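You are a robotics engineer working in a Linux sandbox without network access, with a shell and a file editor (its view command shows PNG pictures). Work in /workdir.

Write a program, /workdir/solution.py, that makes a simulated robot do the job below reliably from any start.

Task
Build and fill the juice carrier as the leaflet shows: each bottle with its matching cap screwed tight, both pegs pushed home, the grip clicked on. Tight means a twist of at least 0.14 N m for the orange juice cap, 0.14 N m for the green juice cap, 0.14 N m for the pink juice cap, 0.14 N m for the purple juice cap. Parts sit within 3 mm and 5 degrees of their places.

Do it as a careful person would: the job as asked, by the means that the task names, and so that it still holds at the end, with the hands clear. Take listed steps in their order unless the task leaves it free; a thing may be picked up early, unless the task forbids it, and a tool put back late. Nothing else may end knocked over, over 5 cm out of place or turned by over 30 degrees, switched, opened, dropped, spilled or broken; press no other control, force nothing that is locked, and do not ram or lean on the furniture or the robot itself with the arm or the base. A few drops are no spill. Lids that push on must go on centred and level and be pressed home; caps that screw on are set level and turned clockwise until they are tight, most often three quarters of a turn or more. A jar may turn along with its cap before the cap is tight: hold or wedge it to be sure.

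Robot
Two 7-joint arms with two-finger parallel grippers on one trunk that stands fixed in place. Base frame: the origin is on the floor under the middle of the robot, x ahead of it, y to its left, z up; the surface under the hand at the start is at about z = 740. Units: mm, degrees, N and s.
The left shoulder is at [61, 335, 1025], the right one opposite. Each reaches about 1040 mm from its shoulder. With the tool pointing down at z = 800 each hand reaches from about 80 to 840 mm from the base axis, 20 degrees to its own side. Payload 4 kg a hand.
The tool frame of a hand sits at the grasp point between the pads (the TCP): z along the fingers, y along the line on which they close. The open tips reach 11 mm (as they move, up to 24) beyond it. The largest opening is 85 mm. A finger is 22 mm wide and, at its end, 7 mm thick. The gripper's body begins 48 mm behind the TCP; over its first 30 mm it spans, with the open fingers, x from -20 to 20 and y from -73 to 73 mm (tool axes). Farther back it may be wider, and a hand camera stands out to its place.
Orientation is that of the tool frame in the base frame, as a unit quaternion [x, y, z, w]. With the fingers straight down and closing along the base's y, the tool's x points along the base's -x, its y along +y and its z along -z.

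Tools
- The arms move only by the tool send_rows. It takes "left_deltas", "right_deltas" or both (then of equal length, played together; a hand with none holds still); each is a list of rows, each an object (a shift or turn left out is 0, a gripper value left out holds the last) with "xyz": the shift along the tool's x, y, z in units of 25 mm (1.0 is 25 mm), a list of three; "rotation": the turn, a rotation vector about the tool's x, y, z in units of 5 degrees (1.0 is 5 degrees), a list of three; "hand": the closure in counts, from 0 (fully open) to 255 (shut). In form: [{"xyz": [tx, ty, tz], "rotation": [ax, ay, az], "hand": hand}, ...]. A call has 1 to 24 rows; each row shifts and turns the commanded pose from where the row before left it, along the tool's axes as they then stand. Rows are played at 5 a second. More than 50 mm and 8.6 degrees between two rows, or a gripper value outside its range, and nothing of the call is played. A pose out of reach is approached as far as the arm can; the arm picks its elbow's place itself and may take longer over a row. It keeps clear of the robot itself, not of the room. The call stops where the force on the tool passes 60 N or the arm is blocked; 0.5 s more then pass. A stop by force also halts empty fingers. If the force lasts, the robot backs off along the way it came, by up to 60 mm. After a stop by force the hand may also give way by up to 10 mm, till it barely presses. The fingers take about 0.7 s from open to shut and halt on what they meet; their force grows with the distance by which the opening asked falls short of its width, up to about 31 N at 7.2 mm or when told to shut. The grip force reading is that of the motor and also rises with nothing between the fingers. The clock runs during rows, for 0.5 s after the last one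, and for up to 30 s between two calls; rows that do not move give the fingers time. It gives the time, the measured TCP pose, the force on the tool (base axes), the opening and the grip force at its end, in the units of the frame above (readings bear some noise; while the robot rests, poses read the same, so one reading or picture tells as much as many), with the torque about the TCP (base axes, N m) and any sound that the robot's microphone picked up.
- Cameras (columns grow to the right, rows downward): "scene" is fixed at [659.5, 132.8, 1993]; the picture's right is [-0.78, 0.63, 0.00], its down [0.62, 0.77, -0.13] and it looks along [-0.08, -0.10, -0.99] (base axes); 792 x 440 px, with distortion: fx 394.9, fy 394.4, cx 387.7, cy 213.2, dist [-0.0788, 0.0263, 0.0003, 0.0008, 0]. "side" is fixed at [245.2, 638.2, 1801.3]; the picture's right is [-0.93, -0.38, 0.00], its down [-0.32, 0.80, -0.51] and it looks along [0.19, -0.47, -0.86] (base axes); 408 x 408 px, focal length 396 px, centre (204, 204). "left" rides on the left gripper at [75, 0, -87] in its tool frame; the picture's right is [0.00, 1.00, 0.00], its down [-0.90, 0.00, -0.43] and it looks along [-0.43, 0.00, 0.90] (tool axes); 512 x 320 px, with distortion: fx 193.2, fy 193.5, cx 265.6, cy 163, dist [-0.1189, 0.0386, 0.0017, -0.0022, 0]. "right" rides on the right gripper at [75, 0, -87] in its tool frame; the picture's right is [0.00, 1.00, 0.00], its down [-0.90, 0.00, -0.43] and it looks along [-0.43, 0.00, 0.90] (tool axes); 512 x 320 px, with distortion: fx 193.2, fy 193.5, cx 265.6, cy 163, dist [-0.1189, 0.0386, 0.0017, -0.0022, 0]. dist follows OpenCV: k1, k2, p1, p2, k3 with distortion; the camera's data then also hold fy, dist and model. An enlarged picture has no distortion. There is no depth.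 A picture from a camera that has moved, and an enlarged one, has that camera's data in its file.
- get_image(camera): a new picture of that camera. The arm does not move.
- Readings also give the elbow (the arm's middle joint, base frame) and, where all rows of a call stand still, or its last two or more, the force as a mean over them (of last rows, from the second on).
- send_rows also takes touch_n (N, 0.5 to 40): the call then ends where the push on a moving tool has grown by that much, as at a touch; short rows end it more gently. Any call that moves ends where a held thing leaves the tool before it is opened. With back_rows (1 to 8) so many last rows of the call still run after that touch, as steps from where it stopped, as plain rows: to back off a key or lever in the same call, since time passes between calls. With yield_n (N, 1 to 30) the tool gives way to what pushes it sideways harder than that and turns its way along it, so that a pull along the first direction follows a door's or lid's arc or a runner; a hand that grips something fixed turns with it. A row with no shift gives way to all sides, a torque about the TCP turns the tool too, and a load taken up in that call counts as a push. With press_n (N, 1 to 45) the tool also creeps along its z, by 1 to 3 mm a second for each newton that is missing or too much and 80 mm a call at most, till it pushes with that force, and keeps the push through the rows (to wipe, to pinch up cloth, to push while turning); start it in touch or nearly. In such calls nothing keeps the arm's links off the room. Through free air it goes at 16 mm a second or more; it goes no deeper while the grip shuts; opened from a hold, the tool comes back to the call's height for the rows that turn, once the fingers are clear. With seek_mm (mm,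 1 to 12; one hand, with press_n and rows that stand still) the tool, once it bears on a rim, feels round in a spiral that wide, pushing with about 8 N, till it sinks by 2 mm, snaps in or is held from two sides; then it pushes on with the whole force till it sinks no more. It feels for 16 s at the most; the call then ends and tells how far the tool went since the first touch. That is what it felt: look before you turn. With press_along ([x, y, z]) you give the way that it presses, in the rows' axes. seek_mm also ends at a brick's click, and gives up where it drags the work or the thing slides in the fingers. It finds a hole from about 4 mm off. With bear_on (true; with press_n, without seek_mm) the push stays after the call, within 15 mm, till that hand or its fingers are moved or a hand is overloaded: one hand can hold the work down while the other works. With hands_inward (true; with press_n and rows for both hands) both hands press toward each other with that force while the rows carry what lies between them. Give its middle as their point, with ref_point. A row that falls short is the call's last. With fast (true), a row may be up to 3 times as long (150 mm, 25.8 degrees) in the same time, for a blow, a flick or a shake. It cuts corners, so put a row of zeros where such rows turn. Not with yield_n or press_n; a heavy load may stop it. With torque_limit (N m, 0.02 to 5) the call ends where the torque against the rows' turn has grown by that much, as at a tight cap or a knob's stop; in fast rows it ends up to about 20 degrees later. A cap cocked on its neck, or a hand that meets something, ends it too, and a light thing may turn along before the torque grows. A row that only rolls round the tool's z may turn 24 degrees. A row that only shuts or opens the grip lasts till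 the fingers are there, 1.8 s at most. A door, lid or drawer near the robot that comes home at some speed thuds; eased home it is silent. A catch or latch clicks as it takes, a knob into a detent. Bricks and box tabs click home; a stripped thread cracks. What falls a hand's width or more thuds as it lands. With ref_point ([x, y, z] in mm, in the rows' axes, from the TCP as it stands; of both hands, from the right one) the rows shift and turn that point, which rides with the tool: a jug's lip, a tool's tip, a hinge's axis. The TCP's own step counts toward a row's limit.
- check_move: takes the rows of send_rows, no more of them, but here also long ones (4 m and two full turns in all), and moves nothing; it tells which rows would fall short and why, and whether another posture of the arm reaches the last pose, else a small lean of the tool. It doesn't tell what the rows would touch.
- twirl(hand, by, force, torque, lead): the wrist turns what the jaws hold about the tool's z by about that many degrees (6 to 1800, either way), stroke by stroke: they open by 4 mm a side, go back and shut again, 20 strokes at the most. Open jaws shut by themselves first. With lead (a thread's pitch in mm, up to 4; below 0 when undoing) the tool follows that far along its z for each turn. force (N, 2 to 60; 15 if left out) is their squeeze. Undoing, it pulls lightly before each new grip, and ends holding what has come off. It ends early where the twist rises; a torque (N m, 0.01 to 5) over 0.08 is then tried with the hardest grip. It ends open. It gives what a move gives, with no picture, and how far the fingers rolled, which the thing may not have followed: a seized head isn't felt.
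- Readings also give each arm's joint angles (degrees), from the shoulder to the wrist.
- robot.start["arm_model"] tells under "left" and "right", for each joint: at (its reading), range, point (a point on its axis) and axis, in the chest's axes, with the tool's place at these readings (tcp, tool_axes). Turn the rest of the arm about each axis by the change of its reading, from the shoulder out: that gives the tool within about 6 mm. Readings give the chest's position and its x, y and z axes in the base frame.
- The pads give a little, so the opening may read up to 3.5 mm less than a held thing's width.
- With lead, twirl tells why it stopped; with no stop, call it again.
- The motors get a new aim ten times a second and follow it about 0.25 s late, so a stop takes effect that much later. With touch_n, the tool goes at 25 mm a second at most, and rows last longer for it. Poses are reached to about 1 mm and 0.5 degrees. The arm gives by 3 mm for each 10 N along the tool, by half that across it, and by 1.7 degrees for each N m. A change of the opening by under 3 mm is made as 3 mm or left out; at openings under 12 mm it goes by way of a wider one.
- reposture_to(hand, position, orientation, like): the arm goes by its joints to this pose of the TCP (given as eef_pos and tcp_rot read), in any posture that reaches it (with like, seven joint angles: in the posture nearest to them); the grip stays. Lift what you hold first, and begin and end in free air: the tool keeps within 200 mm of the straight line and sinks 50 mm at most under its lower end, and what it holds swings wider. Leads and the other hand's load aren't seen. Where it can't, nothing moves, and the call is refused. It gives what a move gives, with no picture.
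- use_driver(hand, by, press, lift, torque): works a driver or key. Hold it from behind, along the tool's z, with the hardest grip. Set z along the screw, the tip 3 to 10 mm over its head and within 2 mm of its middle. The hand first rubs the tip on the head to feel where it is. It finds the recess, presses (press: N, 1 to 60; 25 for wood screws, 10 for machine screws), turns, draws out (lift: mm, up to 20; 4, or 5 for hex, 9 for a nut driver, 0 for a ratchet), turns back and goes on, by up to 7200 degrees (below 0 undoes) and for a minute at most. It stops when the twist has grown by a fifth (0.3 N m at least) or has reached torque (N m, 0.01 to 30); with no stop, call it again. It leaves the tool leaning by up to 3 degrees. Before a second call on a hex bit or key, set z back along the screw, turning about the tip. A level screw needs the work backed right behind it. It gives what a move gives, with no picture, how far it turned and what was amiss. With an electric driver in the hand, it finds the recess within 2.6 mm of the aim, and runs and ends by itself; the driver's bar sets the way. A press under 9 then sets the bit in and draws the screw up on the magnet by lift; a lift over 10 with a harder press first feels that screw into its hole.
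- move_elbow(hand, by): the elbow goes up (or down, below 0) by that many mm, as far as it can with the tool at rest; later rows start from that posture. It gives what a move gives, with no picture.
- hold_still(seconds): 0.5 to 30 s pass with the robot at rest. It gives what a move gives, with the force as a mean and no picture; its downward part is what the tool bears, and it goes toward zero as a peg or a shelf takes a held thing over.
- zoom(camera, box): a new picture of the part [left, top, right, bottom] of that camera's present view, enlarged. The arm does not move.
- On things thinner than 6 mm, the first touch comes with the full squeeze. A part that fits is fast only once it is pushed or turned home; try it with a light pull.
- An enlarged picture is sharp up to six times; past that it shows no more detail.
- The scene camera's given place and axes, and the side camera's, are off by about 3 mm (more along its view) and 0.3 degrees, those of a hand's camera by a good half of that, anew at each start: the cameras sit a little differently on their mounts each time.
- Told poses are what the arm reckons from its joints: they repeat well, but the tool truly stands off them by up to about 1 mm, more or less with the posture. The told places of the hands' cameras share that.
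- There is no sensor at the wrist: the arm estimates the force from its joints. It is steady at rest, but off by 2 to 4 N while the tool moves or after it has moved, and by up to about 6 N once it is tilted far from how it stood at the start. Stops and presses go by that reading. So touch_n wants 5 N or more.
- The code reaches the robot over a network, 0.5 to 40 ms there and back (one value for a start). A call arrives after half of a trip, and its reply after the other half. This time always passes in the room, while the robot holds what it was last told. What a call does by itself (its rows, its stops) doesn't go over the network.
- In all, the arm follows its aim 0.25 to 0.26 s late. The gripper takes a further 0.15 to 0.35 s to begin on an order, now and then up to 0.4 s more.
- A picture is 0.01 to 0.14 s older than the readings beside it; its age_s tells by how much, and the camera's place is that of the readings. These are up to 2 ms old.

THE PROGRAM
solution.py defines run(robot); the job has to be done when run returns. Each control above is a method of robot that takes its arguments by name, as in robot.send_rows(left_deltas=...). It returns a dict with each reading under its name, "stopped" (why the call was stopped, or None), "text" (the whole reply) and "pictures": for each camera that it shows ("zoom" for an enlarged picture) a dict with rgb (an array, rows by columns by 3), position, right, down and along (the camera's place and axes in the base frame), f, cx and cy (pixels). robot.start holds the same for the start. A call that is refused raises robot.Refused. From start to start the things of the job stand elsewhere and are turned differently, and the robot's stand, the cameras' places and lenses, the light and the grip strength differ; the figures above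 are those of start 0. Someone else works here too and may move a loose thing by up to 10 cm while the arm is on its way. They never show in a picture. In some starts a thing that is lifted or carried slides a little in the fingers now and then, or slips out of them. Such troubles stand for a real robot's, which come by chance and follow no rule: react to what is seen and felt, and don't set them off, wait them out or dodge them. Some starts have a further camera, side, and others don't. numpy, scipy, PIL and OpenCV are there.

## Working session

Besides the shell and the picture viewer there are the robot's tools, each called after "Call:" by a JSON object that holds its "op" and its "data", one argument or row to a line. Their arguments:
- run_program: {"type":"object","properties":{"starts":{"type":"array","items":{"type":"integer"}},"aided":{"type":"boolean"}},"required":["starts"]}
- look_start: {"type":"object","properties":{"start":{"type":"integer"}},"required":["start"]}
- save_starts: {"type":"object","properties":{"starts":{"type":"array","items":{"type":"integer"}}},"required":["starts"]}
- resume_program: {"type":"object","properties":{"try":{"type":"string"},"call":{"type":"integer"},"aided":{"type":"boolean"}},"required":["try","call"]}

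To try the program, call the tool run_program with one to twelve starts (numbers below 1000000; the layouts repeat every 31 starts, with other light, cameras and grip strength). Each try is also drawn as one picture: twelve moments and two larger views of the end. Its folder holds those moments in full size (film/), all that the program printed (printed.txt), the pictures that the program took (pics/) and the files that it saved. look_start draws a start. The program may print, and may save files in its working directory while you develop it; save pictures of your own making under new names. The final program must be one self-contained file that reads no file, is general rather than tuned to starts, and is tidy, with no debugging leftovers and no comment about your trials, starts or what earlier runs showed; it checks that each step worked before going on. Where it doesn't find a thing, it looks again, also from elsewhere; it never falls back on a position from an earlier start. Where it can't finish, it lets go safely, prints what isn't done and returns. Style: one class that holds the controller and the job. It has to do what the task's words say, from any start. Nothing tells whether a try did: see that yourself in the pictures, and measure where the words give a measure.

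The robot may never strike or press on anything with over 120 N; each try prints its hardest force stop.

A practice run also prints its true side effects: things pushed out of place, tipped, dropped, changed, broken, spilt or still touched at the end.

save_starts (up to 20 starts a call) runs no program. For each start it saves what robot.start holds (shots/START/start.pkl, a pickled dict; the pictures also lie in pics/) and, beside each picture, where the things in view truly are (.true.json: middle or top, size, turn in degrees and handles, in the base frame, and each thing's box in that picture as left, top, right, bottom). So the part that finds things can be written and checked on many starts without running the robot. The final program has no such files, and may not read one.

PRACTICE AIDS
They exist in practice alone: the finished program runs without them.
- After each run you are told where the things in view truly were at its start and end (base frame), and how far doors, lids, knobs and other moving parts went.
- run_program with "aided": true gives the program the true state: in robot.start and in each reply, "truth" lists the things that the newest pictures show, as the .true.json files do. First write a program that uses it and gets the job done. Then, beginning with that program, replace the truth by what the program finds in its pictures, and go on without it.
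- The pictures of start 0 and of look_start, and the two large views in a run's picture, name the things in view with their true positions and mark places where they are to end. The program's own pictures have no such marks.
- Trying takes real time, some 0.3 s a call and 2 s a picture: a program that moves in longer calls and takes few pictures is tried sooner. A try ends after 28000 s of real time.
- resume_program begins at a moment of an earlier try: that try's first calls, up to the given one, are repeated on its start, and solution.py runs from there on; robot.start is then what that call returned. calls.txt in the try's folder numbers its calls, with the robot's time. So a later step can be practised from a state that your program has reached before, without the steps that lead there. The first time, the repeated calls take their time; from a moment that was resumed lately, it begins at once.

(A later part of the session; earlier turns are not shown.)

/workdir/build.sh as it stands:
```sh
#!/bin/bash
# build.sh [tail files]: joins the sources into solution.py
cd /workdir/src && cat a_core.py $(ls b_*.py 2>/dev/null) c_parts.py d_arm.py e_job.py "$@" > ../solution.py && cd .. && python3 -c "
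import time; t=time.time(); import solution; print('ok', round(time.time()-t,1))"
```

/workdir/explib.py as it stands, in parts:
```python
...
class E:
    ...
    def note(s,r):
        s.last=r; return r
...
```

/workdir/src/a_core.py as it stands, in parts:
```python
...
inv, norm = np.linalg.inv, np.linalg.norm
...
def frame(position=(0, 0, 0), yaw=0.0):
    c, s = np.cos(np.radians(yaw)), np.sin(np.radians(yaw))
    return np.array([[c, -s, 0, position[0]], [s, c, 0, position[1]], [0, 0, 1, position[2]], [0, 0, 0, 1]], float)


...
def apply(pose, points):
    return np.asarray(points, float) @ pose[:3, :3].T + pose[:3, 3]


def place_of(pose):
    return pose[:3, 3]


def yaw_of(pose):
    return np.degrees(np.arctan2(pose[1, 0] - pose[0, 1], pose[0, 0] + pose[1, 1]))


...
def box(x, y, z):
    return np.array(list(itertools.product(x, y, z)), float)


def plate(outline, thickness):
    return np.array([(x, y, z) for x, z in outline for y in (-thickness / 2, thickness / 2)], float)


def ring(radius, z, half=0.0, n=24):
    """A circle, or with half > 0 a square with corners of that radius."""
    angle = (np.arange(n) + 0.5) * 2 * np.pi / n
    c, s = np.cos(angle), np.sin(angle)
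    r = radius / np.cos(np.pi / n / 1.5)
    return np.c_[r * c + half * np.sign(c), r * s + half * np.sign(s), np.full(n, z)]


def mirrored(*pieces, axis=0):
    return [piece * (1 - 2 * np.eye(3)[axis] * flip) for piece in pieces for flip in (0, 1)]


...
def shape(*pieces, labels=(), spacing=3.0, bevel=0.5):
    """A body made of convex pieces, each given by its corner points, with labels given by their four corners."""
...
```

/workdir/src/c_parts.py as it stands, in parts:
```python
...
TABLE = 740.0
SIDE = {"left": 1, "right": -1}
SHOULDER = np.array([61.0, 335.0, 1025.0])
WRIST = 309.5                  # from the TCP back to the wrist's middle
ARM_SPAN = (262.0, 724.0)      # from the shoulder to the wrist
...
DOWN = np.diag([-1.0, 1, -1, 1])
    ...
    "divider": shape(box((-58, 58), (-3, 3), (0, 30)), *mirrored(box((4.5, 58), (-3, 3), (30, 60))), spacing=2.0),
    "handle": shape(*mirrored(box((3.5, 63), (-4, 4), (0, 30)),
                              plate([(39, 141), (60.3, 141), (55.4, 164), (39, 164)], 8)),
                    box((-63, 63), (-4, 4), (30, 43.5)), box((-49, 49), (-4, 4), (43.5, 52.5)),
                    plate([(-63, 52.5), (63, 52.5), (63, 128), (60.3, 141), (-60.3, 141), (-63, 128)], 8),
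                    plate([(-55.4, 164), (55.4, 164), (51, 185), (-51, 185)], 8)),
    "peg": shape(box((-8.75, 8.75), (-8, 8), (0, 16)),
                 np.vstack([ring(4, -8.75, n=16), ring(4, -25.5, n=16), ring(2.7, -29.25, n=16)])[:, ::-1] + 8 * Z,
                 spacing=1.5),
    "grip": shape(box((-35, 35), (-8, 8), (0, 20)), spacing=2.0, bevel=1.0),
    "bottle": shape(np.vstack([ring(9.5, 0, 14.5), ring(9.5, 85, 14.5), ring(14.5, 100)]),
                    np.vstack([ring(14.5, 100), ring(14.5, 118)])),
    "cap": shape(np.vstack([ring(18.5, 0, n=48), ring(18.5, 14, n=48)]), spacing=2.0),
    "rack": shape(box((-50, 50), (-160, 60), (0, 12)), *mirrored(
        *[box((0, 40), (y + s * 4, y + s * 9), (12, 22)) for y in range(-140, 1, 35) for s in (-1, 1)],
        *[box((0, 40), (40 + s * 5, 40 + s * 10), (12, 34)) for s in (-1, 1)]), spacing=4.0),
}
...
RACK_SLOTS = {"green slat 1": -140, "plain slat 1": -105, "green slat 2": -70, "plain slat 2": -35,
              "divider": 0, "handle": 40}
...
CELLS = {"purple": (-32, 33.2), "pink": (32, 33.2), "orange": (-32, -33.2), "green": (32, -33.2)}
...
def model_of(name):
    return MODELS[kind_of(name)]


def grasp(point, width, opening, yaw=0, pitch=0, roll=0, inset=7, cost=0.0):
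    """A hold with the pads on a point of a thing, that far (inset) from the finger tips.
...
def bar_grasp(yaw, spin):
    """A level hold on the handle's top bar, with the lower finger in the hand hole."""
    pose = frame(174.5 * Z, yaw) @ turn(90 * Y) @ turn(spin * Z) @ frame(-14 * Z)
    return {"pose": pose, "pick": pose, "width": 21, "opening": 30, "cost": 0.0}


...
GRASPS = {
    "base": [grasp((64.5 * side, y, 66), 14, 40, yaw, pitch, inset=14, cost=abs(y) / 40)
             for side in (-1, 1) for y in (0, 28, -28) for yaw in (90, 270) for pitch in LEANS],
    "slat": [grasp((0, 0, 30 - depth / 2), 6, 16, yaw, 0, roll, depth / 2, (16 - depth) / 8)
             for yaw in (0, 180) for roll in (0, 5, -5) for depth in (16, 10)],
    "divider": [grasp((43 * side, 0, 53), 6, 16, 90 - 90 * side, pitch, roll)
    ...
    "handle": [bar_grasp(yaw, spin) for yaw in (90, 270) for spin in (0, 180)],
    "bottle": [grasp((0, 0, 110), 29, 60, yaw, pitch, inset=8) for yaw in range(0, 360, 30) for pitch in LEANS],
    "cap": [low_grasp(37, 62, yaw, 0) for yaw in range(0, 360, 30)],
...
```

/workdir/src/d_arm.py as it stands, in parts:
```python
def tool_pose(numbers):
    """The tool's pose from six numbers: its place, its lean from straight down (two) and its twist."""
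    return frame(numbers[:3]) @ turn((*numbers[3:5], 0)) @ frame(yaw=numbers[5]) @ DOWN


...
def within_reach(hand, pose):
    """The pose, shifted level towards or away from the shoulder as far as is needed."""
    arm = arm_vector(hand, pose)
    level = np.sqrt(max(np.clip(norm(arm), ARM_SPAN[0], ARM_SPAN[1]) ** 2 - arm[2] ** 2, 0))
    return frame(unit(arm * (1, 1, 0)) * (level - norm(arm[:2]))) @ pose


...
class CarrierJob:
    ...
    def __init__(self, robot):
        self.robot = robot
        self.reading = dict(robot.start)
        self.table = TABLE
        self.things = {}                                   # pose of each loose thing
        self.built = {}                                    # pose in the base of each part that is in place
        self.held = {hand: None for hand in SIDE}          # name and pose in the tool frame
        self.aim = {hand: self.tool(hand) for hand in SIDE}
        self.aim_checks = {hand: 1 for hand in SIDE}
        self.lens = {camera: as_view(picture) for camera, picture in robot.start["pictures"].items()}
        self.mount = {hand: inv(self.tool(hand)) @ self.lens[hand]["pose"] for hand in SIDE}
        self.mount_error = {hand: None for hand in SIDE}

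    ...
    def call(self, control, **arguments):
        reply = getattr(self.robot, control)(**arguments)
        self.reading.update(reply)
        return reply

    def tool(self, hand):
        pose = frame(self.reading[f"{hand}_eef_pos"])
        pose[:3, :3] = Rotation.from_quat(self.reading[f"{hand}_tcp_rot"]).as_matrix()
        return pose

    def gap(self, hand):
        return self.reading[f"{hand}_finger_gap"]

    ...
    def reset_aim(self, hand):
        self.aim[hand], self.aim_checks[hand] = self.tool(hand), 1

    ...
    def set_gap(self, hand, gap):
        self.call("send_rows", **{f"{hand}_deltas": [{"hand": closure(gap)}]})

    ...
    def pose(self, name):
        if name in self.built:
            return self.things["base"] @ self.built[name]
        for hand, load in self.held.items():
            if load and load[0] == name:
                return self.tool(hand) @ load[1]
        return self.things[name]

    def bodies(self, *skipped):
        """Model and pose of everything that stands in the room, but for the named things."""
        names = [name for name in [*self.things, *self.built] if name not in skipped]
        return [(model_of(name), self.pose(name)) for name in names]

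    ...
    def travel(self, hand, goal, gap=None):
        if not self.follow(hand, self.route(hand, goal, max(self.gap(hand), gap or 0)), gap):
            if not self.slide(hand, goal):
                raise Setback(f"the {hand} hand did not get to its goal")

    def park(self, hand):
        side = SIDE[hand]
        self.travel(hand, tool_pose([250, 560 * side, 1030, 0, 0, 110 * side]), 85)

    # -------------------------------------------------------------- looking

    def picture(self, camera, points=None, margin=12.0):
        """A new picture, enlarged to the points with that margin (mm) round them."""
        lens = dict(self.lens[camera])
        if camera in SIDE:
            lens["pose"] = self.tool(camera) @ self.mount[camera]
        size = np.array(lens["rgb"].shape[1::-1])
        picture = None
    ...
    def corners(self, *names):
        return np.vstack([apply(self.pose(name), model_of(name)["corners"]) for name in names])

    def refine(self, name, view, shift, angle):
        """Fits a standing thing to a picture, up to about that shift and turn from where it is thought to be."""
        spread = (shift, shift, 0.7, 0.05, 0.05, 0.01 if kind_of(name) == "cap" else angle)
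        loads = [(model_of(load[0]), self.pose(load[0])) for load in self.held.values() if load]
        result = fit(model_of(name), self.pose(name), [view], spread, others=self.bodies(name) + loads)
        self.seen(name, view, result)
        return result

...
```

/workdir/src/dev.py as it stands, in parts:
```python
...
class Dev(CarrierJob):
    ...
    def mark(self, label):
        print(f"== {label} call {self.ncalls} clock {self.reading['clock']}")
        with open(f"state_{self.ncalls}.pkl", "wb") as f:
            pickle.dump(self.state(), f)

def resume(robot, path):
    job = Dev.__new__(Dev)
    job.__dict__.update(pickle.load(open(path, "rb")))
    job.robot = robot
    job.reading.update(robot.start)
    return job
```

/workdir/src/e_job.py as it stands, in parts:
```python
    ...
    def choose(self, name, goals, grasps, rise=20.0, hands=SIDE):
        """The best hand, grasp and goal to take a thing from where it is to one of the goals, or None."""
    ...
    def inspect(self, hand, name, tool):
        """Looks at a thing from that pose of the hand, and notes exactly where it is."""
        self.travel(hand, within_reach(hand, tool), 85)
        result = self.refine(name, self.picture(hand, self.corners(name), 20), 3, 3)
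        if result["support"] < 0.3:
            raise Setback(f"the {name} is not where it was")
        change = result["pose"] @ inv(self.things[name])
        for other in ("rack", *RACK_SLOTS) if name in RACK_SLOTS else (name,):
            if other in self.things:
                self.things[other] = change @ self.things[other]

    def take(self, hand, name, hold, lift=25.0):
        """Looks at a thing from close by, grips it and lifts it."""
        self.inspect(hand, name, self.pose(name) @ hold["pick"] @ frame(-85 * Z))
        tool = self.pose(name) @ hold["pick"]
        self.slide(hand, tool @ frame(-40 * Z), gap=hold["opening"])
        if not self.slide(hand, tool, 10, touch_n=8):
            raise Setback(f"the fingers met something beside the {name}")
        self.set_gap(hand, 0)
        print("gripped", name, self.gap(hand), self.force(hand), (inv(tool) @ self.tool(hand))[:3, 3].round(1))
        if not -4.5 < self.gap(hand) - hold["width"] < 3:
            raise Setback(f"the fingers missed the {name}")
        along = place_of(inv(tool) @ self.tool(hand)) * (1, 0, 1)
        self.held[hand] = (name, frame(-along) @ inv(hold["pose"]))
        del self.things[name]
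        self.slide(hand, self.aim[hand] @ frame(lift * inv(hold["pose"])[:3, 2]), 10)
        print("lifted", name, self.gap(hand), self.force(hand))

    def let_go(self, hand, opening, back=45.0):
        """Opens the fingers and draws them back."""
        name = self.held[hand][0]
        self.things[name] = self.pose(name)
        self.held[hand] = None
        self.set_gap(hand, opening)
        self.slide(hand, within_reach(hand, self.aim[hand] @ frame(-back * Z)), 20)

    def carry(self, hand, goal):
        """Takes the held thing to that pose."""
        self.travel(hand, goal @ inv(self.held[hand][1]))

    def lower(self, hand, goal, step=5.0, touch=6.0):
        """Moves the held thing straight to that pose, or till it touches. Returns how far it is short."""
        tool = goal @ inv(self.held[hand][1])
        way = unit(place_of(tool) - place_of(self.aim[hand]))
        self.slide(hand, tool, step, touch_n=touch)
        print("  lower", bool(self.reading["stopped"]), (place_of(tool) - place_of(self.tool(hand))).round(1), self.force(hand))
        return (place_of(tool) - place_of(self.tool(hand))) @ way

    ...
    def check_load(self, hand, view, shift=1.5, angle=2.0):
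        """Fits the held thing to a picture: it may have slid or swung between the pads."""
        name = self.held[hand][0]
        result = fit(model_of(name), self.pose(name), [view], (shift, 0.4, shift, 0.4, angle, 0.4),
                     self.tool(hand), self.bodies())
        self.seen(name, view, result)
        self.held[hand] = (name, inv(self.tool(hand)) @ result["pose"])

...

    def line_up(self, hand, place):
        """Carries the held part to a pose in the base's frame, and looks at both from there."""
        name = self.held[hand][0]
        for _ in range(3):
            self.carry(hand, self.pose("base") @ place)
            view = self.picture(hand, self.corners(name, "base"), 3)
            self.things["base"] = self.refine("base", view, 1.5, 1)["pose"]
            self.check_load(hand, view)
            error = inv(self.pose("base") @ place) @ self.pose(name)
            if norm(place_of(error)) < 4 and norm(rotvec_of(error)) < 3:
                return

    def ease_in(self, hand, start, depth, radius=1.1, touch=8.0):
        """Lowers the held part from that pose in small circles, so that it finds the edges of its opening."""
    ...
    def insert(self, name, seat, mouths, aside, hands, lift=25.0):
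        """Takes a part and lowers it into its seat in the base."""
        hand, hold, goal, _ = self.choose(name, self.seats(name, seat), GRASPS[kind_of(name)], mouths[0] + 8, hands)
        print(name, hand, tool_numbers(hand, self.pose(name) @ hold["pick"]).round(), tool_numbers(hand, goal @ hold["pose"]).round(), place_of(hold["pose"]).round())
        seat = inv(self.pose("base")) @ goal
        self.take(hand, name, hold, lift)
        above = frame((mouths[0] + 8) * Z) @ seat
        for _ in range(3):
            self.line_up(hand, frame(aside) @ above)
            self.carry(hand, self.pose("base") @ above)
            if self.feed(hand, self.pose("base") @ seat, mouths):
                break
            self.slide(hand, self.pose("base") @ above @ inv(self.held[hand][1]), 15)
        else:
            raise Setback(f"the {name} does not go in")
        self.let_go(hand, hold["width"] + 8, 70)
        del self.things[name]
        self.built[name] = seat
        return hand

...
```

```bash
cd /workdir/src && python3 - <<'EOF'
s=open('c_parts.py').read()
a=s.index('    "handle": shape('); b=s.index('    "cap": shape(')
s=s[:a]+'''    "handle": shape(*mirrored(box((3.5, 63), (-4, 4), (0, 30)),
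                              plate([(39.7, 139), (60.9, 139), (55.9, 165), (39.7, 165)], 8)),
                    box((-63, 63), (-4, 4), (30, 43.5)), box((-49, 49), (-4, 4), (43.5, 53)),
                    plate([(-63, 53), (63, 53), (63, 128), (60.9, 139), (-60.9, 139), (-63, 128)], 8),
                    plate([(-55.9, 165), (55.9, 165), (52, 185), (-52, 185)], 8), bevel=0.8),
    "peg": shape(box((-8.75, 8.75), (-7.9, 7.9), (0, 15.8)),
                 np.vstack([ring(3.9, -8.75, n=16), ring(3.9, -27, n=16), ring(2.1, -29.5, n=16)])[:, ::-1] + 7.9 * Z,
                 spacing=1.5, bevel=1.1),
    "grip": shape(box((-35, 35), (-8, 8), (14.5, 20)), *mirrored(box((-35, 35), (3.8, 8), (0, 14.5)), axis=1),
                  spacing=2.0, bevel=1.0),
    "bottle": shape(np.vstack([ring(9, 0, 14.5), ring(9, 84, 14.5), ring(15, 100)]),
                    np.vstack([ring(15, 100), ring(15, 117.7)]),
                    labels=[apply(frame(yaw=yaw), box((23.7,), (-16.8, 16.8), (42.5, 73))[[0, 2, 3, 1]])
                            for yaw in (0, 90, 180, 270)]),
'''+s[b:]
s=s.replace('frame(174.5 * Z, yaw)','frame(175 * Z, yaw)').replace('"width": 21, "opening": 30','"width": 20, "opening": 30')
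s=s.replace('grasp((0, 0, 110), 29, 60,','grasp((0, 0, 110), 28, 60,')
s=s.replace('box((-50, 50), (-160, 60), (0, 12))','box((-52, 52), (-158, 60), (0, 12))').replace("box((0, 40), (y","box((0, 50), (y").replace("box((0, 40), (40","box((0, 50), (40")
open('c_parts.py','w').write(s)

s=open('d_arm.py').read()
s=s.replace('''        self.things = {}                                   # pose of each loose thing
        self.built = {}                                    # pose in the base of each part that is in place
''','''        self.things = {}                                   # pose of each thing that is not in a hand
        self.built = []                                    # the parts that are in the carrier
''')
s=s.replace('''        if name in self.built:
            return self.things["base"] @ self.built[name]
''','')
s=s.replace('''    def bodies(self, *skipped):''','''    def note(self, name, pose):
        """Notes where a thing is. What stands in the base, or with it in the rack, goes along."""
        group = [name]
        if name == "base":
            group += self.built
        elif name not in self.built and name in ("rack", *RACK_SLOTS):
            group = [other for other in ("rack", *RACK_SLOTS) if other in self.things and other not in self.built]
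        change = pose @ inv(self.things[name])
        for other in group:
            self.things[other] = change @ self.things[other]

    def bodies(self, *skipped):''')
s=s.replace('''        names = [name for name in [*self.things, *self.built] if name not in skipped]
        return [(model_of(name), self.pose(name)) for name in names]''','''        return [(model_of(name), pose) for name, pose in self.things.items() if name not in skipped]''')
open('d_arm.py','w').write(s)

s=open('e_job.py').read()
a=s.index('        change = result["pose"] @ inv(self.things[name])'); b=s.index("    def take(")
s=s[:a]+'''        self.note(name, result["pose"])

'''+s[b:]
s=s.replace('''    def line_up(self, hand, place):
        """Carries the held part to a pose in the base's frame, and looks at both from there."""''','''    def line_up(self, hand, host, place):
        """Carries the held part to a pose relative to the thing that takes it, and looks at both from there."""''')
s=s.replace('''            self.carry(hand, self.pose("base") @ place)
            view = self.picture(hand, self.corners(name, "base"), 3)
            self.things["base"] = self.refine("base", view, 1.5, 1)["pose"]
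            self.check_load(hand, view)
            error = inv(self.pose("base") @ place) @ self.pose(name)''','''            self.carry(hand, self.pose(host) @ place)
            view = self.picture(hand, self.corners(name, host), 3)
            self.note(host, self.refine(host, view, 1.5, 1.5)["pose"])
            self.check_load(hand, view)
            error = inv(self.pose(host) @ place) @ self.pose(name)''')
s=s.replace("self.line_up(hand, frame(aside) @ above)",'self.line_up(hand, "base", frame(aside) @ above)')
s=s.replace('''        del self.things[name]
        self.built[name] = seat
        return hand
''','''        self.things[name] = self.pose("base") @ seat
        self.built.append(name)
        return hand

    def screw_cap(self, colour):
        name, bottle = f"{colour} cap", f"{colour} bottle"
        seats = [self.pose(bottle) @ frame(108 * Z, yaw) for yaw in range(0, 360, 30)]
        hand, hold, goal, _ = self.choose(name, seats, GRASPS["cap"])
        seat = inv(self.pose(bottle)) @ goal
        self.take(hand, name, hold)
        self.line_up(hand, bottle, seat @ frame(25 * Z - 40 * hold["pose"][:3, 0]))
        goal = self.pose(bottle) @ seat
        self.carry(hand, goal @ frame(20 * Z))
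        print(self.ease_in(hand, goal @ frame(12 * Z), 7, 0.7))
        print(self.lower(hand, goal @ frame(-6 * Z), 2))
        print("cap at", place_of(inv(self.pose(bottle)) @ self.pose(name)).round(1))
        self.mark("cap on")
        for _ in range(2):
            reply = self.call("twirl", hand=hand, by=540, force=20, torque=0.25, lead=3)
            print(reply["text"][:400], self.gap(hand), self.reading[hand + "_moment"])
            self.reset_aim(hand)
            print("cap at", place_of(inv(self.pose(bottle)) @ self.pose(name)).round(1))
        self.let_go(hand, 48)
        self.built.append(name)
        return hand
''')
open('e_job.py','w').write(s)
s=open('dev.py').read()
s=s.replace('''    job.robot = robot
''','''    job.robot = robot
    if isinstance(job.built, dict):
        job.things.update({k: job.things["base"] @ v for k, v in job.built.items()}); job.built = list(job.built)
''')
open('dev.py','w').write(s)
EOF
cat > x.py <<'EOF'
def run(robot):
    j = resume(robot, "/workdir/runs/014_start0/state_111.pkl")
    for colour, cell in CELLS.items():
        hand = j.insert(f"{colour} bottle", frame((*cell, 12)), (66, 8), 0 * X, SIDE)
        if hand == "left": j.park("left")
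        j.mark(colour)
    j.screw_cap("orange")
    j.park("right")
EOF
../build.sh dev.py x.py; tail -3 ../runs/014_start0/calls.txt | cut -c1-200;  head -3 ../runs/014_start0/calls.txt | cut -c1-200
```

```text
ok 0.8
165 317.5 s send_rows
166 318.5 s send_rows
167 320.2 s send_rows
1 0.1 s get_image
2 3.8 s send_rows
3 7.3 s send_rows
```

Call:
{"op": "resume_program", "data": {
  "try": "014_start0",
  "call": 111
}}

```text
start 0: the program crashed; ended at 310 s after 43 calls; force stops 0; side effects: cr mango is still touched; picture: runs/016_start0/film.png
truly, at the start (base frame, mm): carrier base middle [422.0, -170.0, 779.0], turned -35.0 degrees; plain slat middle [633.0, 298.0, 767.0], turned -101.0 degrees; green slat middle [598.0, 304.0, 767.0], turned -101.0 degrees; plain slat middle [702.0, 284.0, 767.0], turned -101.0 degrees; green slat middle [667.0, 291.0, 767.0], turned -101.0 degrees; cross divider middle [736.0, 278.0, 782.0], turned -101.0 degrees; handle board middle [775.0, 270.0, 844.0], turned -101.0 degrees; locking peg middle [556.0, 567.0, 748.0], turned 132.0 degrees; locking peg middle [511.0, 270.0, 748.0], turned -5.0 degrees; mango juice bottle middle [533.0, 94.0, 799.0], turned -21.0 degrees; lime juice bottle middle [693.0, 60.0, 799.0], turned -17.0 degrees; guava juice bottle middle [769.0, -467.0, 799.0], turned 80.0 degrees; grape juice bottle middle [690.0, -120.0, 799.0], turned 160.0 degrees; orange juice cap middle [571.0, -277.0, 747.0], turned -49.0 degrees; green juice cap middle [694.0, -192.0, 747.0], turned 100.0 degrees; pink juice cap middle [697.0, -333.0, 747.0], turned 83.0 degrees
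truly, at the end (base frame, mm): carrier base middle [435.0, -61.0, 779.0], turned 90.0 degrees; plain slat middle [372.0, -61.0, 767.0], turned -90.0 degrees; green slat middle [373.0, -62.0, 797.0], turned -90.0 degrees; plain slat middle [498.0, -61.0, 767.0], turned -90.0 degrees; green slat middle [497.0, -61.0, 797.0], turned -90.0 degrees; cross divider middle [435.0, -61.0, 782.0], turned -180.0 degrees; handle board middle [776.0, 269.0, 844.0], turned -101.0 degrees; locking peg middle [556.0, 567.0, 748.0], turned 132.0 degrees; locking peg middle [511.0, 270.0, 748.0], turned -5.0 degrees; mango juice bottle middle [470.0, -101.0, 886.0], turned 92.0 degrees; lime juice bottle middle [693.0, 60.0, 799.0], turned -17.0 degrees; guava juice bottle middle [400.0, -28.0, 811.0], turned 90.0 degrees; grape juice bottle middle [401.0, -93.0, 811.0], turned -179.0 degrees; orange juice cap middle [571.0, -277.0, 747.0], turned -49.0 degrees; green juice cap middle [694.0, -192.0, 747.0], turned 100.0 degrees; pink juice cap middle [697.0, -333.0, 747.0], turned 83.0 degrees
ottle 28.1 [ 0.5 -1.  -0.2] [-0.8  0.5  1.4]
lifted purple bottle 28.1 [-0.8 -0.3 -4. ]
  f033 base: sup 0.73/403 at [434.9 -61.2 739.4] yaw 90.4 d [ 0.1 -0.2  0. ] [ 0.  -0.   0.2]
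  f034 purple bottle: sup 0.69/143 at [400.5 -93.4 825. ] yaw -179.8 d [ 0.3 -0.2  0.3] [-0.   0.1  0. ]
  ease True [-0.9 -0.9 -3.3] [-0.1  0.2 -7.1]
  lower False [0.6 0.3 0.1] [ 0.2 -0.8 -1.7]
  ease True [ 0.5 -0.5 -1.7] [ 0.7 -0.1 -6.6]
  lower False [ 0.3 -0.1 -2. ] [ 0.5 -1.4  2.5]
== purple call 128 clock 256.4
pink bottle right [ 766. -464.  865.  -10.  -11. -220.] [ 398.  -27.  876.   -7.  -13. -210.] [  2.   3. 125.]
  f035 pink bottle: sup 0.54/78 at [ 769.9 -468.   740.1] yaw 79.5 d [-0.8 -1.1  0.1] [-0.  -0.  -0.5]
gripped pink bottle 28.9 [ 0.5 -0.4 -0.4] [-0.7  0.6  1.3]
lifted pink bottle 28.9 [ 0.3 -0.7 -4.2]
  f036 base: sup 0.84/421 at [435.3 -61.2 739.8] yaw 90.6 d [-0.  -0.3  0.4] [-0.  -0.   0.2]
  f037 pink bottle: sup 0.68/88 at [401.  -30.4 825.4] yaw 90.4 d [-0.8 -1.4  0.4] [-1.   0.6 -0. ]
  ease True [-0.6  0.1 -2.9] [-0.9  0.6 -7.1]
  lower False [ 0.2 -0.1  0. ] [ 1.9 -0.6 -2.8]
  ease True [ 1.1 -1.2 -2.4] [-0.5  0.8 -6.7]
  lower False [ 0.6 -0.1 -2.3] [ 1.6 -0.8  2.1]
== pink call 146 clock 288.9
orange bottle left [533.  94. 866.   0.  -0.  69.] [469. -93. 877.  -0.  -0. 181.] [  0.   0. 126.]
  f038 orange bottle: sup 0.85/179 at [533.2  92.8 740.2] yaw -21.0 d [ 0.7 -1.   0.2] [ 0. -0.  0.]
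gripped orange bottle 28.1 [-1.1 -0.7  1.2] [-0.   0.5  0.3]
lifted orange bottle 28.1 [-1.3 -0.1 -2.7]
Traceback (most recent call last):
  File "solution.py", line 949, in run
    hand = j.insert(f"{colour} bottle", frame((*cell, 12)), (66, 8), 0 * X, SIDE)
  File "solution.py", line 810, in insert
    self.line_up(hand, "base", frame(aside) @ above)
    ~~~~~~~~~~~~^^^^^^^^^^^^^^^^^^^^^^^^^^^^^^^^^^^^
  File "solution.py", line 765, in line_up
    self.carry(hand, self.pose(host) @ place)
    ~~~~~~~~~~^^^^^^^^^^^^^^^^^^^^^^^^^^^^^^^
  File "solution.py", line 727, in carry
    self.travel(hand, goal @ inv(self.held[hand][1]))
    ~~~~~~~~~~~^^^^^^^^^^^^^^^^^^^^^^^^^^^^^^^^^^^^^^
  File "solution.py", line 584, in travel
    raise Setback(f"the {hand} hand did not get to its goal")
<run_path>.Setback: the left hand did not get to its goal
```

```bash
cd /workdir/src && python3 - <<'EOF'
s=open('d_arm.py').read()
a=s.index("    def park(self"); b=s.index("    # -------------------------------------------------------------- looking")
s=s[:a]+'''    def park(self, hand):
        """Takes the hand out to its own side, out of the other's way and out of the pictures."""
        side = SIDE[hand]
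        rest = tool_pose([250, 560 * side, 1030, 0, 0, 110 * side])
        if norm(place_of(self.aim[hand]) - place_of(rest)) > 10:
            self.travel(hand, rest, 85)

'''+s[b:]
open('d_arm.py','w').write(s)
s=open('c_parts.py').read()
s=s.replace('SIDE = {"left": 1, "right": -1}\n','SIDE = {"left": 1, "right": -1}\nOTHER = {"left": "right", "right": "left"}\n')
open('c_parts.py','w').write(s)
s=open('e_job.py').read()
s=s.replace('''        self.travel(hand, within_reach(hand, tool), 85)
''','''        self.park(OTHER[hand])
        self.travel(hand, within_reach(hand, tool), 85)
''')
open('e_job.py','w').write(s)
EOF
cat > x.py <<'EOF'
def run(robot):
    j = resume(robot, "/workdir/runs/016_start0/state_146.pkl")
    for colour, cell in list(CELLS.items())[2:]:
        hand = j.insert(f"{colour} bottle", frame((*cell, 12)), (66, 8), 0 * X, SIDE)
        j.mark(colour)
    j.screw_cap("orange")
    j.park("right")
EOF
../build.sh dev.py x.py
```

```text
ok 1.2
```

Call:
{"op": "resume_program", "data": {
  "try": "016_start0",
  "call": 146
}}

```text
start 0: the program ran to its end; ended at 479 s after 56 calls; force stops 0; side effects: none; picture: runs/017_start0/film.png
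truly, at the start (base frame, mm): carrier base middle [422.0, -170.0, 779.0], turned -35.0 degrees; plain slat middle [633.0, 298.0, 767.0], turned -101.0 degrees; green slat middle [598.0, 304.0, 767.0], turned -101.0 degrees; plain slat middle [702.0, 284.0, 767.0], turned -101.0 degrees; green slat middle [667.0, 291.0, 767.0], turned -101.0 degrees; cross divider middle [736.0, 278.0, 782.0], turned -101.0 degrees; handle board middle [775.0, 270.0, 844.0], turned -101.0 degrees; locking peg middle [556.0, 567.0, 748.0], turned 132.0 degrees; locking peg middle [511.0, 270.0, 748.0], turned -5.0 degrees; mango juice bottle middle [533.0, 94.0, 799.0], turned -21.0 degrees; lime juice bottle middle [693.0, 60.0, 799.0], turned -17.0 degrees; guava juice bottle middle [769.0, -467.0, 799.0], turned 80.0 degrees; grape juice bottle middle [690.0, -120.0, 799.0], turned 160.0 degrees; orange juice cap middle [571.0, -277.0, 747.0], turned -49.0 degrees; green juice cap middle [694.0, -192.0, 747.0], turned 100.0 degrees; pink juice cap middle [697.0, -333.0, 747.0], turned 83.0 degrees
truly, at the end (base frame, mm): carrier base middle [449.0, -51.0, 779.0], turned 67.0 degrees; plain slat middle [391.0, -27.0, 767.0], turned -113.0 degrees; green slat middle [391.0, -27.0, 797.0], turned -113.0 degrees; plain slat middle [507.0, -76.0, 767.0], turned -113.0 degrees; green slat middle [507.0, -75.0, 797.0], turned -113.0 degrees; cross divider middle [449.0, -51.0, 782.0], turned 157.0 degrees; handle board middle [776.0, 269.0, 844.0], turned -101.0 degrees; locking peg middle [556.0, 567.0, 748.0], turned 132.0 degrees; locking peg middle [511.0, 270.0, 748.0], turned -5.0 degrees; mango juice bottle middle [468.0, -94.0, 811.0], turned 62.0 degrees; lime juice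 bottle middle [491.0, -35.0, 811.0], turned 67.0 degrees; guava juice bottle middle [429.0, -7.0, 811.0], turned 67.0 degrees; grape juice bottle middle [406.0, -68.0, 811.0], turned 158.0 degrees; orange juice cap middle [468.0, -94.0, 865.0], turned -87.0 degrees; green juice cap middle [694.0, -192.0, 747.0], turned 100.0 degrees; pink juice cap middle [697.0, -333.0, 747.0], turned 83.0 degrees
e True [0.5 0.1 0.3] [ 0.2  0.9 -7.8]
  lower False [-0.2 -0.3  0. ] [-0.8  0.6 -0.7]
  ease True [-1.1 -0.9 -2.2] [ 0.1  0.3 -7.1]
  lower False [-0.3  0.2 -1.3] [-1.3 -1.2  1.1]
== orange call 164 clock 324.5
green bottle left [692.  64. 865. -15.  -3. 103.] [465. -31. 876.   7. -13. 210.] [ -2.   3. 125.]
  f041 green bottle: sup 0.69/77 at [693.3  59.7 740.2] yaw -17.1 d [ 0.3 -0.2  0.2] [ 0.   0.  -0.1]
gripped green bottle 28.9 [-2.2  1.4  2.3] [-0.2  0.3 -0.7]
lifted green bottle 28.9 [-1.9 -0.6 -0.5]
  f042 base: sup 0.84/164 at [435.5 -61.1 739.4] yaw 89.9 d [ 0.1 -0.1 -0.1] [-0.  -0.  -0.2]
  f043 green bottle: sup 0.76/71 at [469.6 -29.2 826.6] yaw 90.1 d [-0.5 -1.2  1.2] [-0.1  0.3  0. ]
  ease True [-1.7 -0.3 -0.4] [-0.3 -0.  -7.1]
  lower False [ 0.4 -0.3  0.4] [-2.  -0.6  1. ]
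  ease True [-2.4  0.6 -1.7] [-0.4 -0.1 -7.6]
  lower True [-0.5  0.5 -3. ] [-2.4  1.1 -1.7]
  ease True [-1.   1.   3.9] [ 0.1  0.1 -5.1]
  lower False [ 0.3  0.3 -2.9] [-1.2  1.3  5.4]
== green call 184 clock 361.6
  f044 orange cap: sup 0.87/77 at [ 571.6 -277.5  740.1] yaw -49.0 d [0.7 0.1 0.1] [ 0.  0. -0.]
gripped orange cap 36.9 [-0.2 -1.2  0.7] [-0.3  0.7  0.5]
lifted orange cap 36.9 [ 0.3  0.4 -1.6]
  f045 orange bottle: sup 0.43/82 at [468.4 -93.7 751.4] yaw 89.9 d [-0.5  0.2  0. ] [-0.  -0.  -0.1]
  f046 orange cap: sup 0.76/66 at [ 432.9 -113.7  883.2] yaw 29.9 d [-0.6 -0.1 -1. ] [-0.1 -0.3 -0. ]
  ease True [-0.1 -0.8  0.9] [-0.4  0.4 -6.7]
True
  lower True [ 1.   0.1 -8.8] [-0.5 -0.5  1.1]
8.83563815981681
cap at [ -0.2   1.1 110.8]
== cap on call 197 clock 387.3
clock: 450.9
left_eef_pos: [250.5, 559.4, 1031.7]
left_tcp_rot: [0.819, -0.574, -0.004, 0.001]
left_wrist_force: [-1.6, -0.3, 1.2]
left_mean force: [-1.58, -0.13, 1.08]
left_moment: [0.09, -0.31, 0.08]
left_finger_gap: 85.1
left_gripper_force: 0.1
left_joint angles: [62.6, -42.7, 66.2, 110.6, 38.5, 90.2, 66.4]
left_elbow: [-61.0, 584.0, 1338.0]
right_eef_pos: [468.4, -92.9, 884.0]
right_tcp_rot: [ 54.7 [0.02, 0.13, -0.12]
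cap at [  1.3   0.6 106.8]
clock: 472.7
left_eef_pos: [250.5, 559.4, 1031.7]
left_tcp_rot: [0.819, -0.574, -0.004, 0.001]
left_wrist_force: [-1.4, 0.0, 1.1]
left_mean force: [-1.36, -0.03, 1.16]
left_moment: [0.08, -0.29, 0.11]
left_finger_gap: 85.1
left_gripper_force: 0.1
left_joint angles: [62.6, -42.7, 66.2, 110.6, 38.5, 90.2, 66.4]
left_elbow: [-61.0, 584.0, 1338.0]
right_eef_pos: [468.1, -93.0, 884.3]
right_tcp_rot: [0 54.7 [-0.07, -0.12, -0.02]
cap at [  0.4   0.5 107.1]
```

```bash
cd /workdir/src && cat > x.py <<'EOF'
def run(robot):
    j = resume(robot, "/workdir/runs/017_start0/state_197.pkl")
    hand = "right"
    def show(reply):
        print([l for l in reply["text"].split("\n") if not l.startswith(("left_", "chest", "right_joint", "right_elbow"))], [k for k in reply if not k.startswith(("left", "right"))], reply["stopped"])
        t = j.call("get_image", camera="side")["truth"]
        print("   ", [(a["name"], a["centre"], a["yaw"], a["tilt"]) for a in t if a["name"] in ("carrier base", "mango juice bottle", "orange juice cap")])
    for _ in range(4):
        show(j.call("twirl", hand=hand, by=150, force=20, torque=0.2, lead=3))
EOF
../build.sh dev.py x.py
```

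```text
ok 1.6
```

Call:
{"op": "resume_program", "data": {
  "try": "017_start0",
  "call": 197,
  "aided": true
}}

```text
start 0: the program ran to its end; ended at 461 s after 8 calls; force stops 0; side effects: none; picture: runs/018_start0/film.png
truly, at the start (base frame, mm): carrier base middle [422.0, -170.0, 779.0], turned -35.0 degrees; plain slat middle [633.0, 298.0, 767.0], turned -101.0 degrees; green slat middle [598.0, 304.0, 767.0], turned -101.0 degrees; plain slat middle [702.0, 284.0, 767.0], turned -101.0 degrees; green slat middle [667.0, 291.0, 767.0], turned -101.0 degrees; cross divider middle [736.0, 278.0, 782.0], turned -101.0 degrees; handle board middle [775.0, 270.0, 844.0], turned -101.0 degrees; locking peg middle [556.0, 567.0, 748.0], turned 132.0 degrees; locking peg middle [511.0, 270.0, 748.0], turned -5.0 degrees; mango juice bottle middle [533.0, 94.0, 799.0], turned -21.0 degrees; lime juice bottle middle [693.0, 60.0, 799.0], turned -17.0 degrees; guava juice bottle middle [769.0, -467.0, 799.0], turned 80.0 degrees; grape juice bottle middle [690.0, -120.0, 799.0], turned 160.0 degrees; orange juice cap middle [571.0, -277.0, 747.0], turned -49.0 degrees; green juice cap middle [694.0, -192.0, 747.0], turned 100.0 degrees; pink juice cap middle [697.0, -333.0, 747.0], turned 83.0 degrees
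truly, at the end (base frame, mm): carrier base middle [441.0, -56.0, 779.0], turned 81.0 degrees; plain slat middle [379.0, -46.0, 767.0], turned -99.0 degrees; green slat middle [379.0, -47.0, 797.0], turned -99.0 degrees; plain slat middle [502.0, -67.0, 767.0], turned -99.0 degrees; green slat middle [502.0, -67.0, 797.0], turned -99.0 degrees; cross divider middle [440.0, -56.0, 782.0], turned 171.0 degrees; handle board middle [776.0, 269.0, 844.0], turned -101.0 degrees; locking peg middle [556.0, 567.0, 748.0], turned 132.0 degrees; locking peg middle [511.0, 270.0, 748.0], turned -5.0 degrees; mango juice bottle middle [469.0, -93.0, 811.0], turned 76.0 degrees; lime juice bottle middle [477.0, -31.0, 811.0], turned 80.0 degrees; guava juice bottle middle [411.0, -18.0, 811.0], turned 80.0 degrees; grape juice bottle middle [402.0, -83.0, 811.0], turned 171.0 degrees; orange juice cap middle [469.0, -93.0, 865.0], turned -74.0 degrees; green juice cap middle [694.0, -192.0, 747.0], turned 100.0 degrees; pink juice cap middle [697.0, -333.0, 747.0], turned 83.0 degrees
e: [-0.4, 0.0, -0.6]', 'right_mean force: [-0.43, 0.09, -0.89]', 'right_moment: [-0.03, -0.01, -0.18]', 'right_finger_gap: 54.7', 'right_gripper_force: 0.1', 'fingers rolled: 150.0', 'strokes: 3'] ['stopped', 'text', 'clock', 'chest position', 'chest axes', 'fingers rolled', 'strokes', 'truth', 'pictures'] None
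    [('carrier base', [435.0, -61.0, 779.0], 90.0, 0), ('mango juice bottle', [469.0, -93.0, 811.0], 84.0, 0), ('orange juice cap', [469.0, -93.0, 869.0], -121.0, 0)]
['clock: 422.8', 'right_eef_pos: [469.9, -93.4, 885.8]', 'right_tcp_rot: [0.966, -0.26, -0.004, 0.006]', 'right_wrist_force: [-0.4, -0.8, -0.3]', 'right_mean force: [-0.51, -0.54, -0.35]', 'right_moment: [0.01, -0.11, -0.26]', 'right_finger_gap: 54.7', 'right_gripper_force: 0.1', 'fingers rolled: 150.0', 'strokes: 3'] ['stopped', 'text', 'clock', 'chest position', 'chest axes', 'fingers rolled', 'strokes', 'truth', 'pictures'] None
    [('carrier base', [436.0, -62.0, 779.0], 90.0, 0), ('mango juice bottle', [470.0, -94.0, 811.0], 83.0, 0), ('orange juice cap', [470.0, -94.0, 867.0], 90.0, 0)]
['clock: 448.7', 'right_eef_pos: [469.7, -92.8, 884.4]', 'right_tcp_rot: [1.0, -0.015, -0.009, 0.002]', 'right_wrist_force: [0.1, -1.4, -1.0]', 'right_mean force: [0.06, -1.39, -1.02]', 'right_moment: [0.18, 0.02, -0.18]', 'right_finger_gap: 54.7', 'right_gripper_force: 0.1', 'fingers rolled: 115.0', 'strokes: 3', 'stopped: the twist at the wrist rose to the torque asked for'] ['stopped', 'text', 'clock', 'chest position', 'chest axes', 'fingers rolled', 'strokes', 'truth', 'pictures'] the twist at the wrist rose to the torque asked for
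    [('carrier base', [436.0, -62.0, 779.0], 90.0, 0), ('mango juice bottle', [470.0, -93.0, 811.0], 86.0, 0), ('orange juice cap', [470.0, -93.0, 865.0], -62.0, 0)]
['clock: 461.1', 'right_eef_pos: [469.3, -93.3, 884.5]', 'right_tcp_rot: [0.993, -0.119, -0.009, 0.002]', 'right_wrist_force: [0.7, -0.6, -0.5]', 'right_mean force: [0.69, -0.57, -0.46]', 'right_moment: [-0.01, 0.04, -0.05]', 'right_finger_gap: 54.7', 'right_gripper_force: 0.1', 'fingers rolled: 2.0', 'strokes: 2', 'stopped: the twist at the wrist rose to the torque asked for'] ['stopped', 'text', 'clock', 'chest position', 'chest axes', 'fingers rolled', 'strokes', 'truth', 'pictures'] the twist at the wrist rose to the torque asked for
    [('carrier base', [441.0, -56.0, 779.0], 81.0, 0), ('mango juice bottle', [469.0, -93.0, 811.0], 76.0, 0), ('orange juice cap', [469.0, -93.0, 865.0], -74.0, 0)]
```

```bash
cd /workdir && cat runs/018_start0/printed.txt
```

```text
['clock: 404.9', 'right_eef_pos: [469.2, -94.1, 887.1]', 'right_tcp_rot: [1.0, -0.003, -0.003, 0.004]', 'right_wrist_force: [-0.4, 0.0, -0.6]', 'right_mean force: [-0.43, 0.09, -0.89]', 'right_moment: [-0.03, -0.01, -0.18]', 'right_finger_gap: 54.7', 'right_gripper_force: 0.1', 'fingers rolled: 150.0', 'strokes: 3'] ['stopped', 'text', 'clock', 'chest position', 'chest axes', 'fingers rolled', 'strokes', 'truth', 'pictures'] None
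    [('carrier base', [435.0, -61.0, 779.0], 90.0, 0), ('mango juice bottle', [469.0, -93.0, 811.0], 84.0, 0), ('orange juice cap', [469.0, -93.0, 869.0], -121.0, 0)]
['clock: 422.8', 'right_eef_pos: [469.9, -93.4, 885.8]', 'right_tcp_rot: [0.966, -0.26, -0.004, 0.006]', 'right_wrist_force: [-0.4, -0.8, -0.3]', 'right_mean force: [-0.51, -0.54, -0.35]', 'right_moment: [0.01, -0.11, -0.26]', 'right_finger_gap: 54.7', 'right_gripper_force: 0.1', 'fingers rolled: 150.0', 'strokes: 3'] ['stopped', 'text', 'clock', 'chest position', 'chest axes', 'fingers rolled', 'strokes', 'truth', 'pictures'] None
    [('carrier base', [436.0, -62.0, 779.0], 90.0, 0), ('mango juice bottle', [470.0, -94.0, 811.0], 83.0, 0), ('orange juice cap', [470.0, -94.0, 867.0], 90.0, 0)]
['clock: 448.7', 'right_eef_pos: [469.7, -92.8, 884.4]', 'right_tcp_rot: [1.0, -0.015, -0.009, 0.002]', 'right_wrist_force: [0.1, -1.4, -1.0]', 'right_mean force: [0.06, -1.39, -1.02]', 'right_moment: [0.18, 0.02, -0.18]', 'right_finger_gap: 54.7', 'right_gripper_force: 0.1', 'fingers rolled: 115.0', 'strokes: 3', 'stopped: the twist at the wrist rose to the torque asked for'] ['stopped', 'text', 'clock', 'chest position', 'chest axes', 'fingers rolled', 'strokes', 'truth', 'pictures'] the twist at the wrist rose to the torque asked for
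    [('carrier base', [436.0, -62.0, 779.0], 90.0, 0), ('mango juice bottle', [470.0, -93.0, 811.0], 86.0, 0), ('orange juice cap', [470.0, -93.0, 865.0], -62.0, 0)]
['clock: 461.1', 'right_eef_pos: [469.3, -93.3, 884.5]', 'right_tcp_rot: [0.993, -0.119, -0.009, 0.002]', 'right_wrist_force: [0.7, -0.6, -0.5]', 'right_mean force: [0.69, -0.57, -0.46]', 'right_moment: [-0.01, 0.04, -0.05]', 'right_finger_gap: 54.7', 'right_gripper_force: 0.1', 'fingers rolled: 2.0', 'strokes: 2', 'stopped: the twist at the wrist rose to the torque asked for'] ['stopped', 'text', 'clock', 'chest position', 'chest axes', 'fingers rolled', 'strokes', 'truth', 'pictures'] the twist at the wrist rose to the torque asked for
    [('carrier base', [441.0, -56.0, 779.0], 81.0, 0), ('mango juice bottle', [469.0, -93.0, 811.0], 76.0, 0), ('orange juice cap', [469.0, -93.0, 865.0], -74.0, 0)]
```

```bash
cd /workdir/src && cat ../runs/018_start0/calls.txt | tail -9; cat > x.py <<'EOF'
def run(robot):
    j = resume(robot, "/workdir/runs/017_start0/state_197.pkl")
    hand = "right"
    def truth():
        t = j.call("get_image", camera="side")["truth"]
        return [a["yaw"] for a in t if a["name"] in ("carrier base", "mango juice bottle", "orange juice cap")]
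    j.reset_aim(hand)
    j.set_gap(hand, 0)
    def step(deg):
        r = j.call("send_rows", right_deltas=[{"rotation": [0, 0, deg / 10]}] * 2 + [{}] * 2)
        print(deg, round(yaw_of(j.tool(hand) @ DOWN), 1), r["right_moment"][2], r["right_wrist_force"], truth(), [l for l in r["text"].split("\n") if "sound" in l])
    for d in [-2, -2] + [2] * 8 + [-2] * 12 + [-5] * 4: step(d)
EOF
../build.sh dev.py x.py
```

```text
197 387.3 s send_rows
198 404.9 s twirl
199 404.9 s get_image
200 422.8 s twirl
201 422.9 s get_image
202 448.7 s twirl
203 448.7 s get_image
204 461.1 s twirl
205 461.1 s get_image
ok 1.2
```

Call:
{"op": "resume_program", "data": {
  "try": "018_start0",
  "call": 203,
  "aided": true
}}

```text
start 0: the program ran to its end; ended at 485 s after 53 calls; force stops 0; side effects: cr mango cap is still touched; picture: runs/019_start0/film.png
truly, at the start (base frame, mm): carrier base middle [422.0, -170.0, 779.0], turned -35.0 degrees; plain slat middle [633.0, 298.0, 767.0], turned -101.0 degrees; green slat middle [598.0, 304.0, 767.0], turned -101.0 degrees; plain slat middle [702.0, 284.0, 767.0], turned -101.0 degrees; green slat middle [667.0, 291.0, 767.0], turned -101.0 degrees; cross divider middle [736.0, 278.0, 782.0], turned -101.0 degrees; handle board middle [775.0, 270.0, 844.0], turned -101.0 degrees; locking peg middle [556.0, 567.0, 748.0], turned 132.0 degrees; locking peg middle [511.0, 270.0, 748.0], turned -5.0 degrees; mango juice bottle middle [533.0, 94.0, 799.0], turned -21.0 degrees; lime juice bottle middle [693.0, 60.0, 799.0], turned -17.0 degrees; guava juice bottle middle [769.0, -467.0, 799.0], turned 80.0 degrees; grape juice bottle middle [690.0, -120.0, 799.0], turned 160.0 degrees; orange juice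 cap middle [571.0, -277.0, 747.0], turned -49.0 degrees; green juice cap middle [694.0, -192.0, 747.0], turned 100.0 degrees; pink juice cap middle [697.0, -333.0, 747.0], turned 83.0 degrees
truly, at the end (base frame, mm): carrier base middle [437.0, -59.0, 779.0], turned 86.0 degrees; plain slat middle [375.0, -55.0, 767.0], turned -94.0 degrees; green slat middle [375.0, -55.0, 797.0], turned -94.0 degrees; plain slat middle [500.0, -63.0, 767.0], turned -94.0 degrees; green slat middle [500.0, -63.0, 797.0], turned -94.0 degrees; cross divider middle [437.0, -59.0, 782.0], turned 176.0 degrees; handle board middle [776.0, 269.0, 844.0], turned -101.0 degrees; locking peg middle [556.0, 567.0, 748.0], turned 132.0 degrees; locking peg middle [511.0, 270.0, 748.0], turned -5.0 degrees; mango juice bottle middle [469.0, -93.0, 811.0], turned 94.0 degrees; lime juice bottle middle [472.0, -30.0, 811.0], turned 86.0 degrees; guava juice bottle middle [405.0, -24.0, 811.0], turned 86.0 degrees; grape juice bottle middle [401.0, -89.0, 811.0], turned 177.0 degrees; orange juice cap middle [470.0, -93.0, 866.0], turned -29.0 degrees; green juice cap middle [694.0, -192.0, 747.0], turned 100.0 degrees; pink juice cap middle [697.0, -333.0, 747.0], turned 83.0 degrees
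-2 -179.9 -0.25 [-0.5, -1.6, -0.6] [90.0, 88.0, -60.0] []
-2 -177.7 -0.23 [0.4, -1.2, -0.5] [90.0, 90.0, -58.0] []
2 -179.7 -0.04 [0.3, -0.9, -1.3] [90.0, 88.0, -59.0] []
2 178.6 -0.06 [-0.6, -1.0, -1.3] [90.0, 86.0, -61.0] []
2 176.6 -0.11 [-0.7, -1.0, -1.2] [90.0, 84.0, -63.0] []
2 174.6 -0.01 [-0.3, -0.7, -1.3] [90.0, 83.0, -65.0] []
2 173.0 0.11 [-0.2, -1.0, -0.5] [90.0, 82.0, -67.0] []
2 170.9 0.1 [0.2, -0.8, -0.5] [89.0, 81.0, -69.0] []
2 169.0 0.25 [-0.3, -2.7, 0.1] [88.0, 79.0, -70.0] []
2 167.1 0.07 [-0.6, -1.8, -0.8] [86.0, 78.0, -72.0] []
-2 168.3 -0.27 [-0.2, -1.2, -0.1] [86.0, 79.0, -71.0] []
-2 170.1 -0.17 [0.1, -1.0, 0.2] [86.0, 80.0, -69.0] []
-2 172.3 -0.1 [1.2, -0.5, -1.2] [86.0, 83.0, -67.0] []
-2 174.2 -0.22 [1.0, -0.7, -0.6] [86.0, 84.0, -65.0] []
-2 176.2 -0.23 [0.6, -1.2, -0.8] [86.0, 86.0, -63.0] []
-2 178.3 -0.05 [0.0, -0.8, -0.7] [86.0, 89.0, -61.0] []
-2 -179.7 -0.13 [-0.3, -1.0, -0.7] [86.0, 90.0, -59.0] []
-2 -177.8 -0.14 [0.1, -0.9, -1.5] [86.0, 92.0, -57.0] []
-2 -176.2 -0.45 [-0.1, -1.1, -1.5] [86.0, 94.0, -56.0] []
-2 -174.2 -0.37 [0.6, -0.7, -1.3] [86.0, 94.0, -54.0] []
-2 -171.9 -0.36 [0.0, -0.2, -1.5] [86.0, 94.0, -51.0] []
-2 -170.0 -0.36 [0.3, -0.9, -1.0] [86.0, 94.0, -49.0] []
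-5 -165.2 -0.14 [-0.2, -1.0, 0.2] [86.0, 94.0, -45.0] []
-5 -159.8 -0.25 [-0.1, -0.5, 0.0] [86.0, 94.0, -39.0] []
-5 -154.9 -0.2 [-0.2, -0.6, 0.2] [86.0, 94.0, -34.0] []
-5 -149.7 -0.17 [1.1, 0.0, -0.7] [86.0, 94.0, -29.0] []
```

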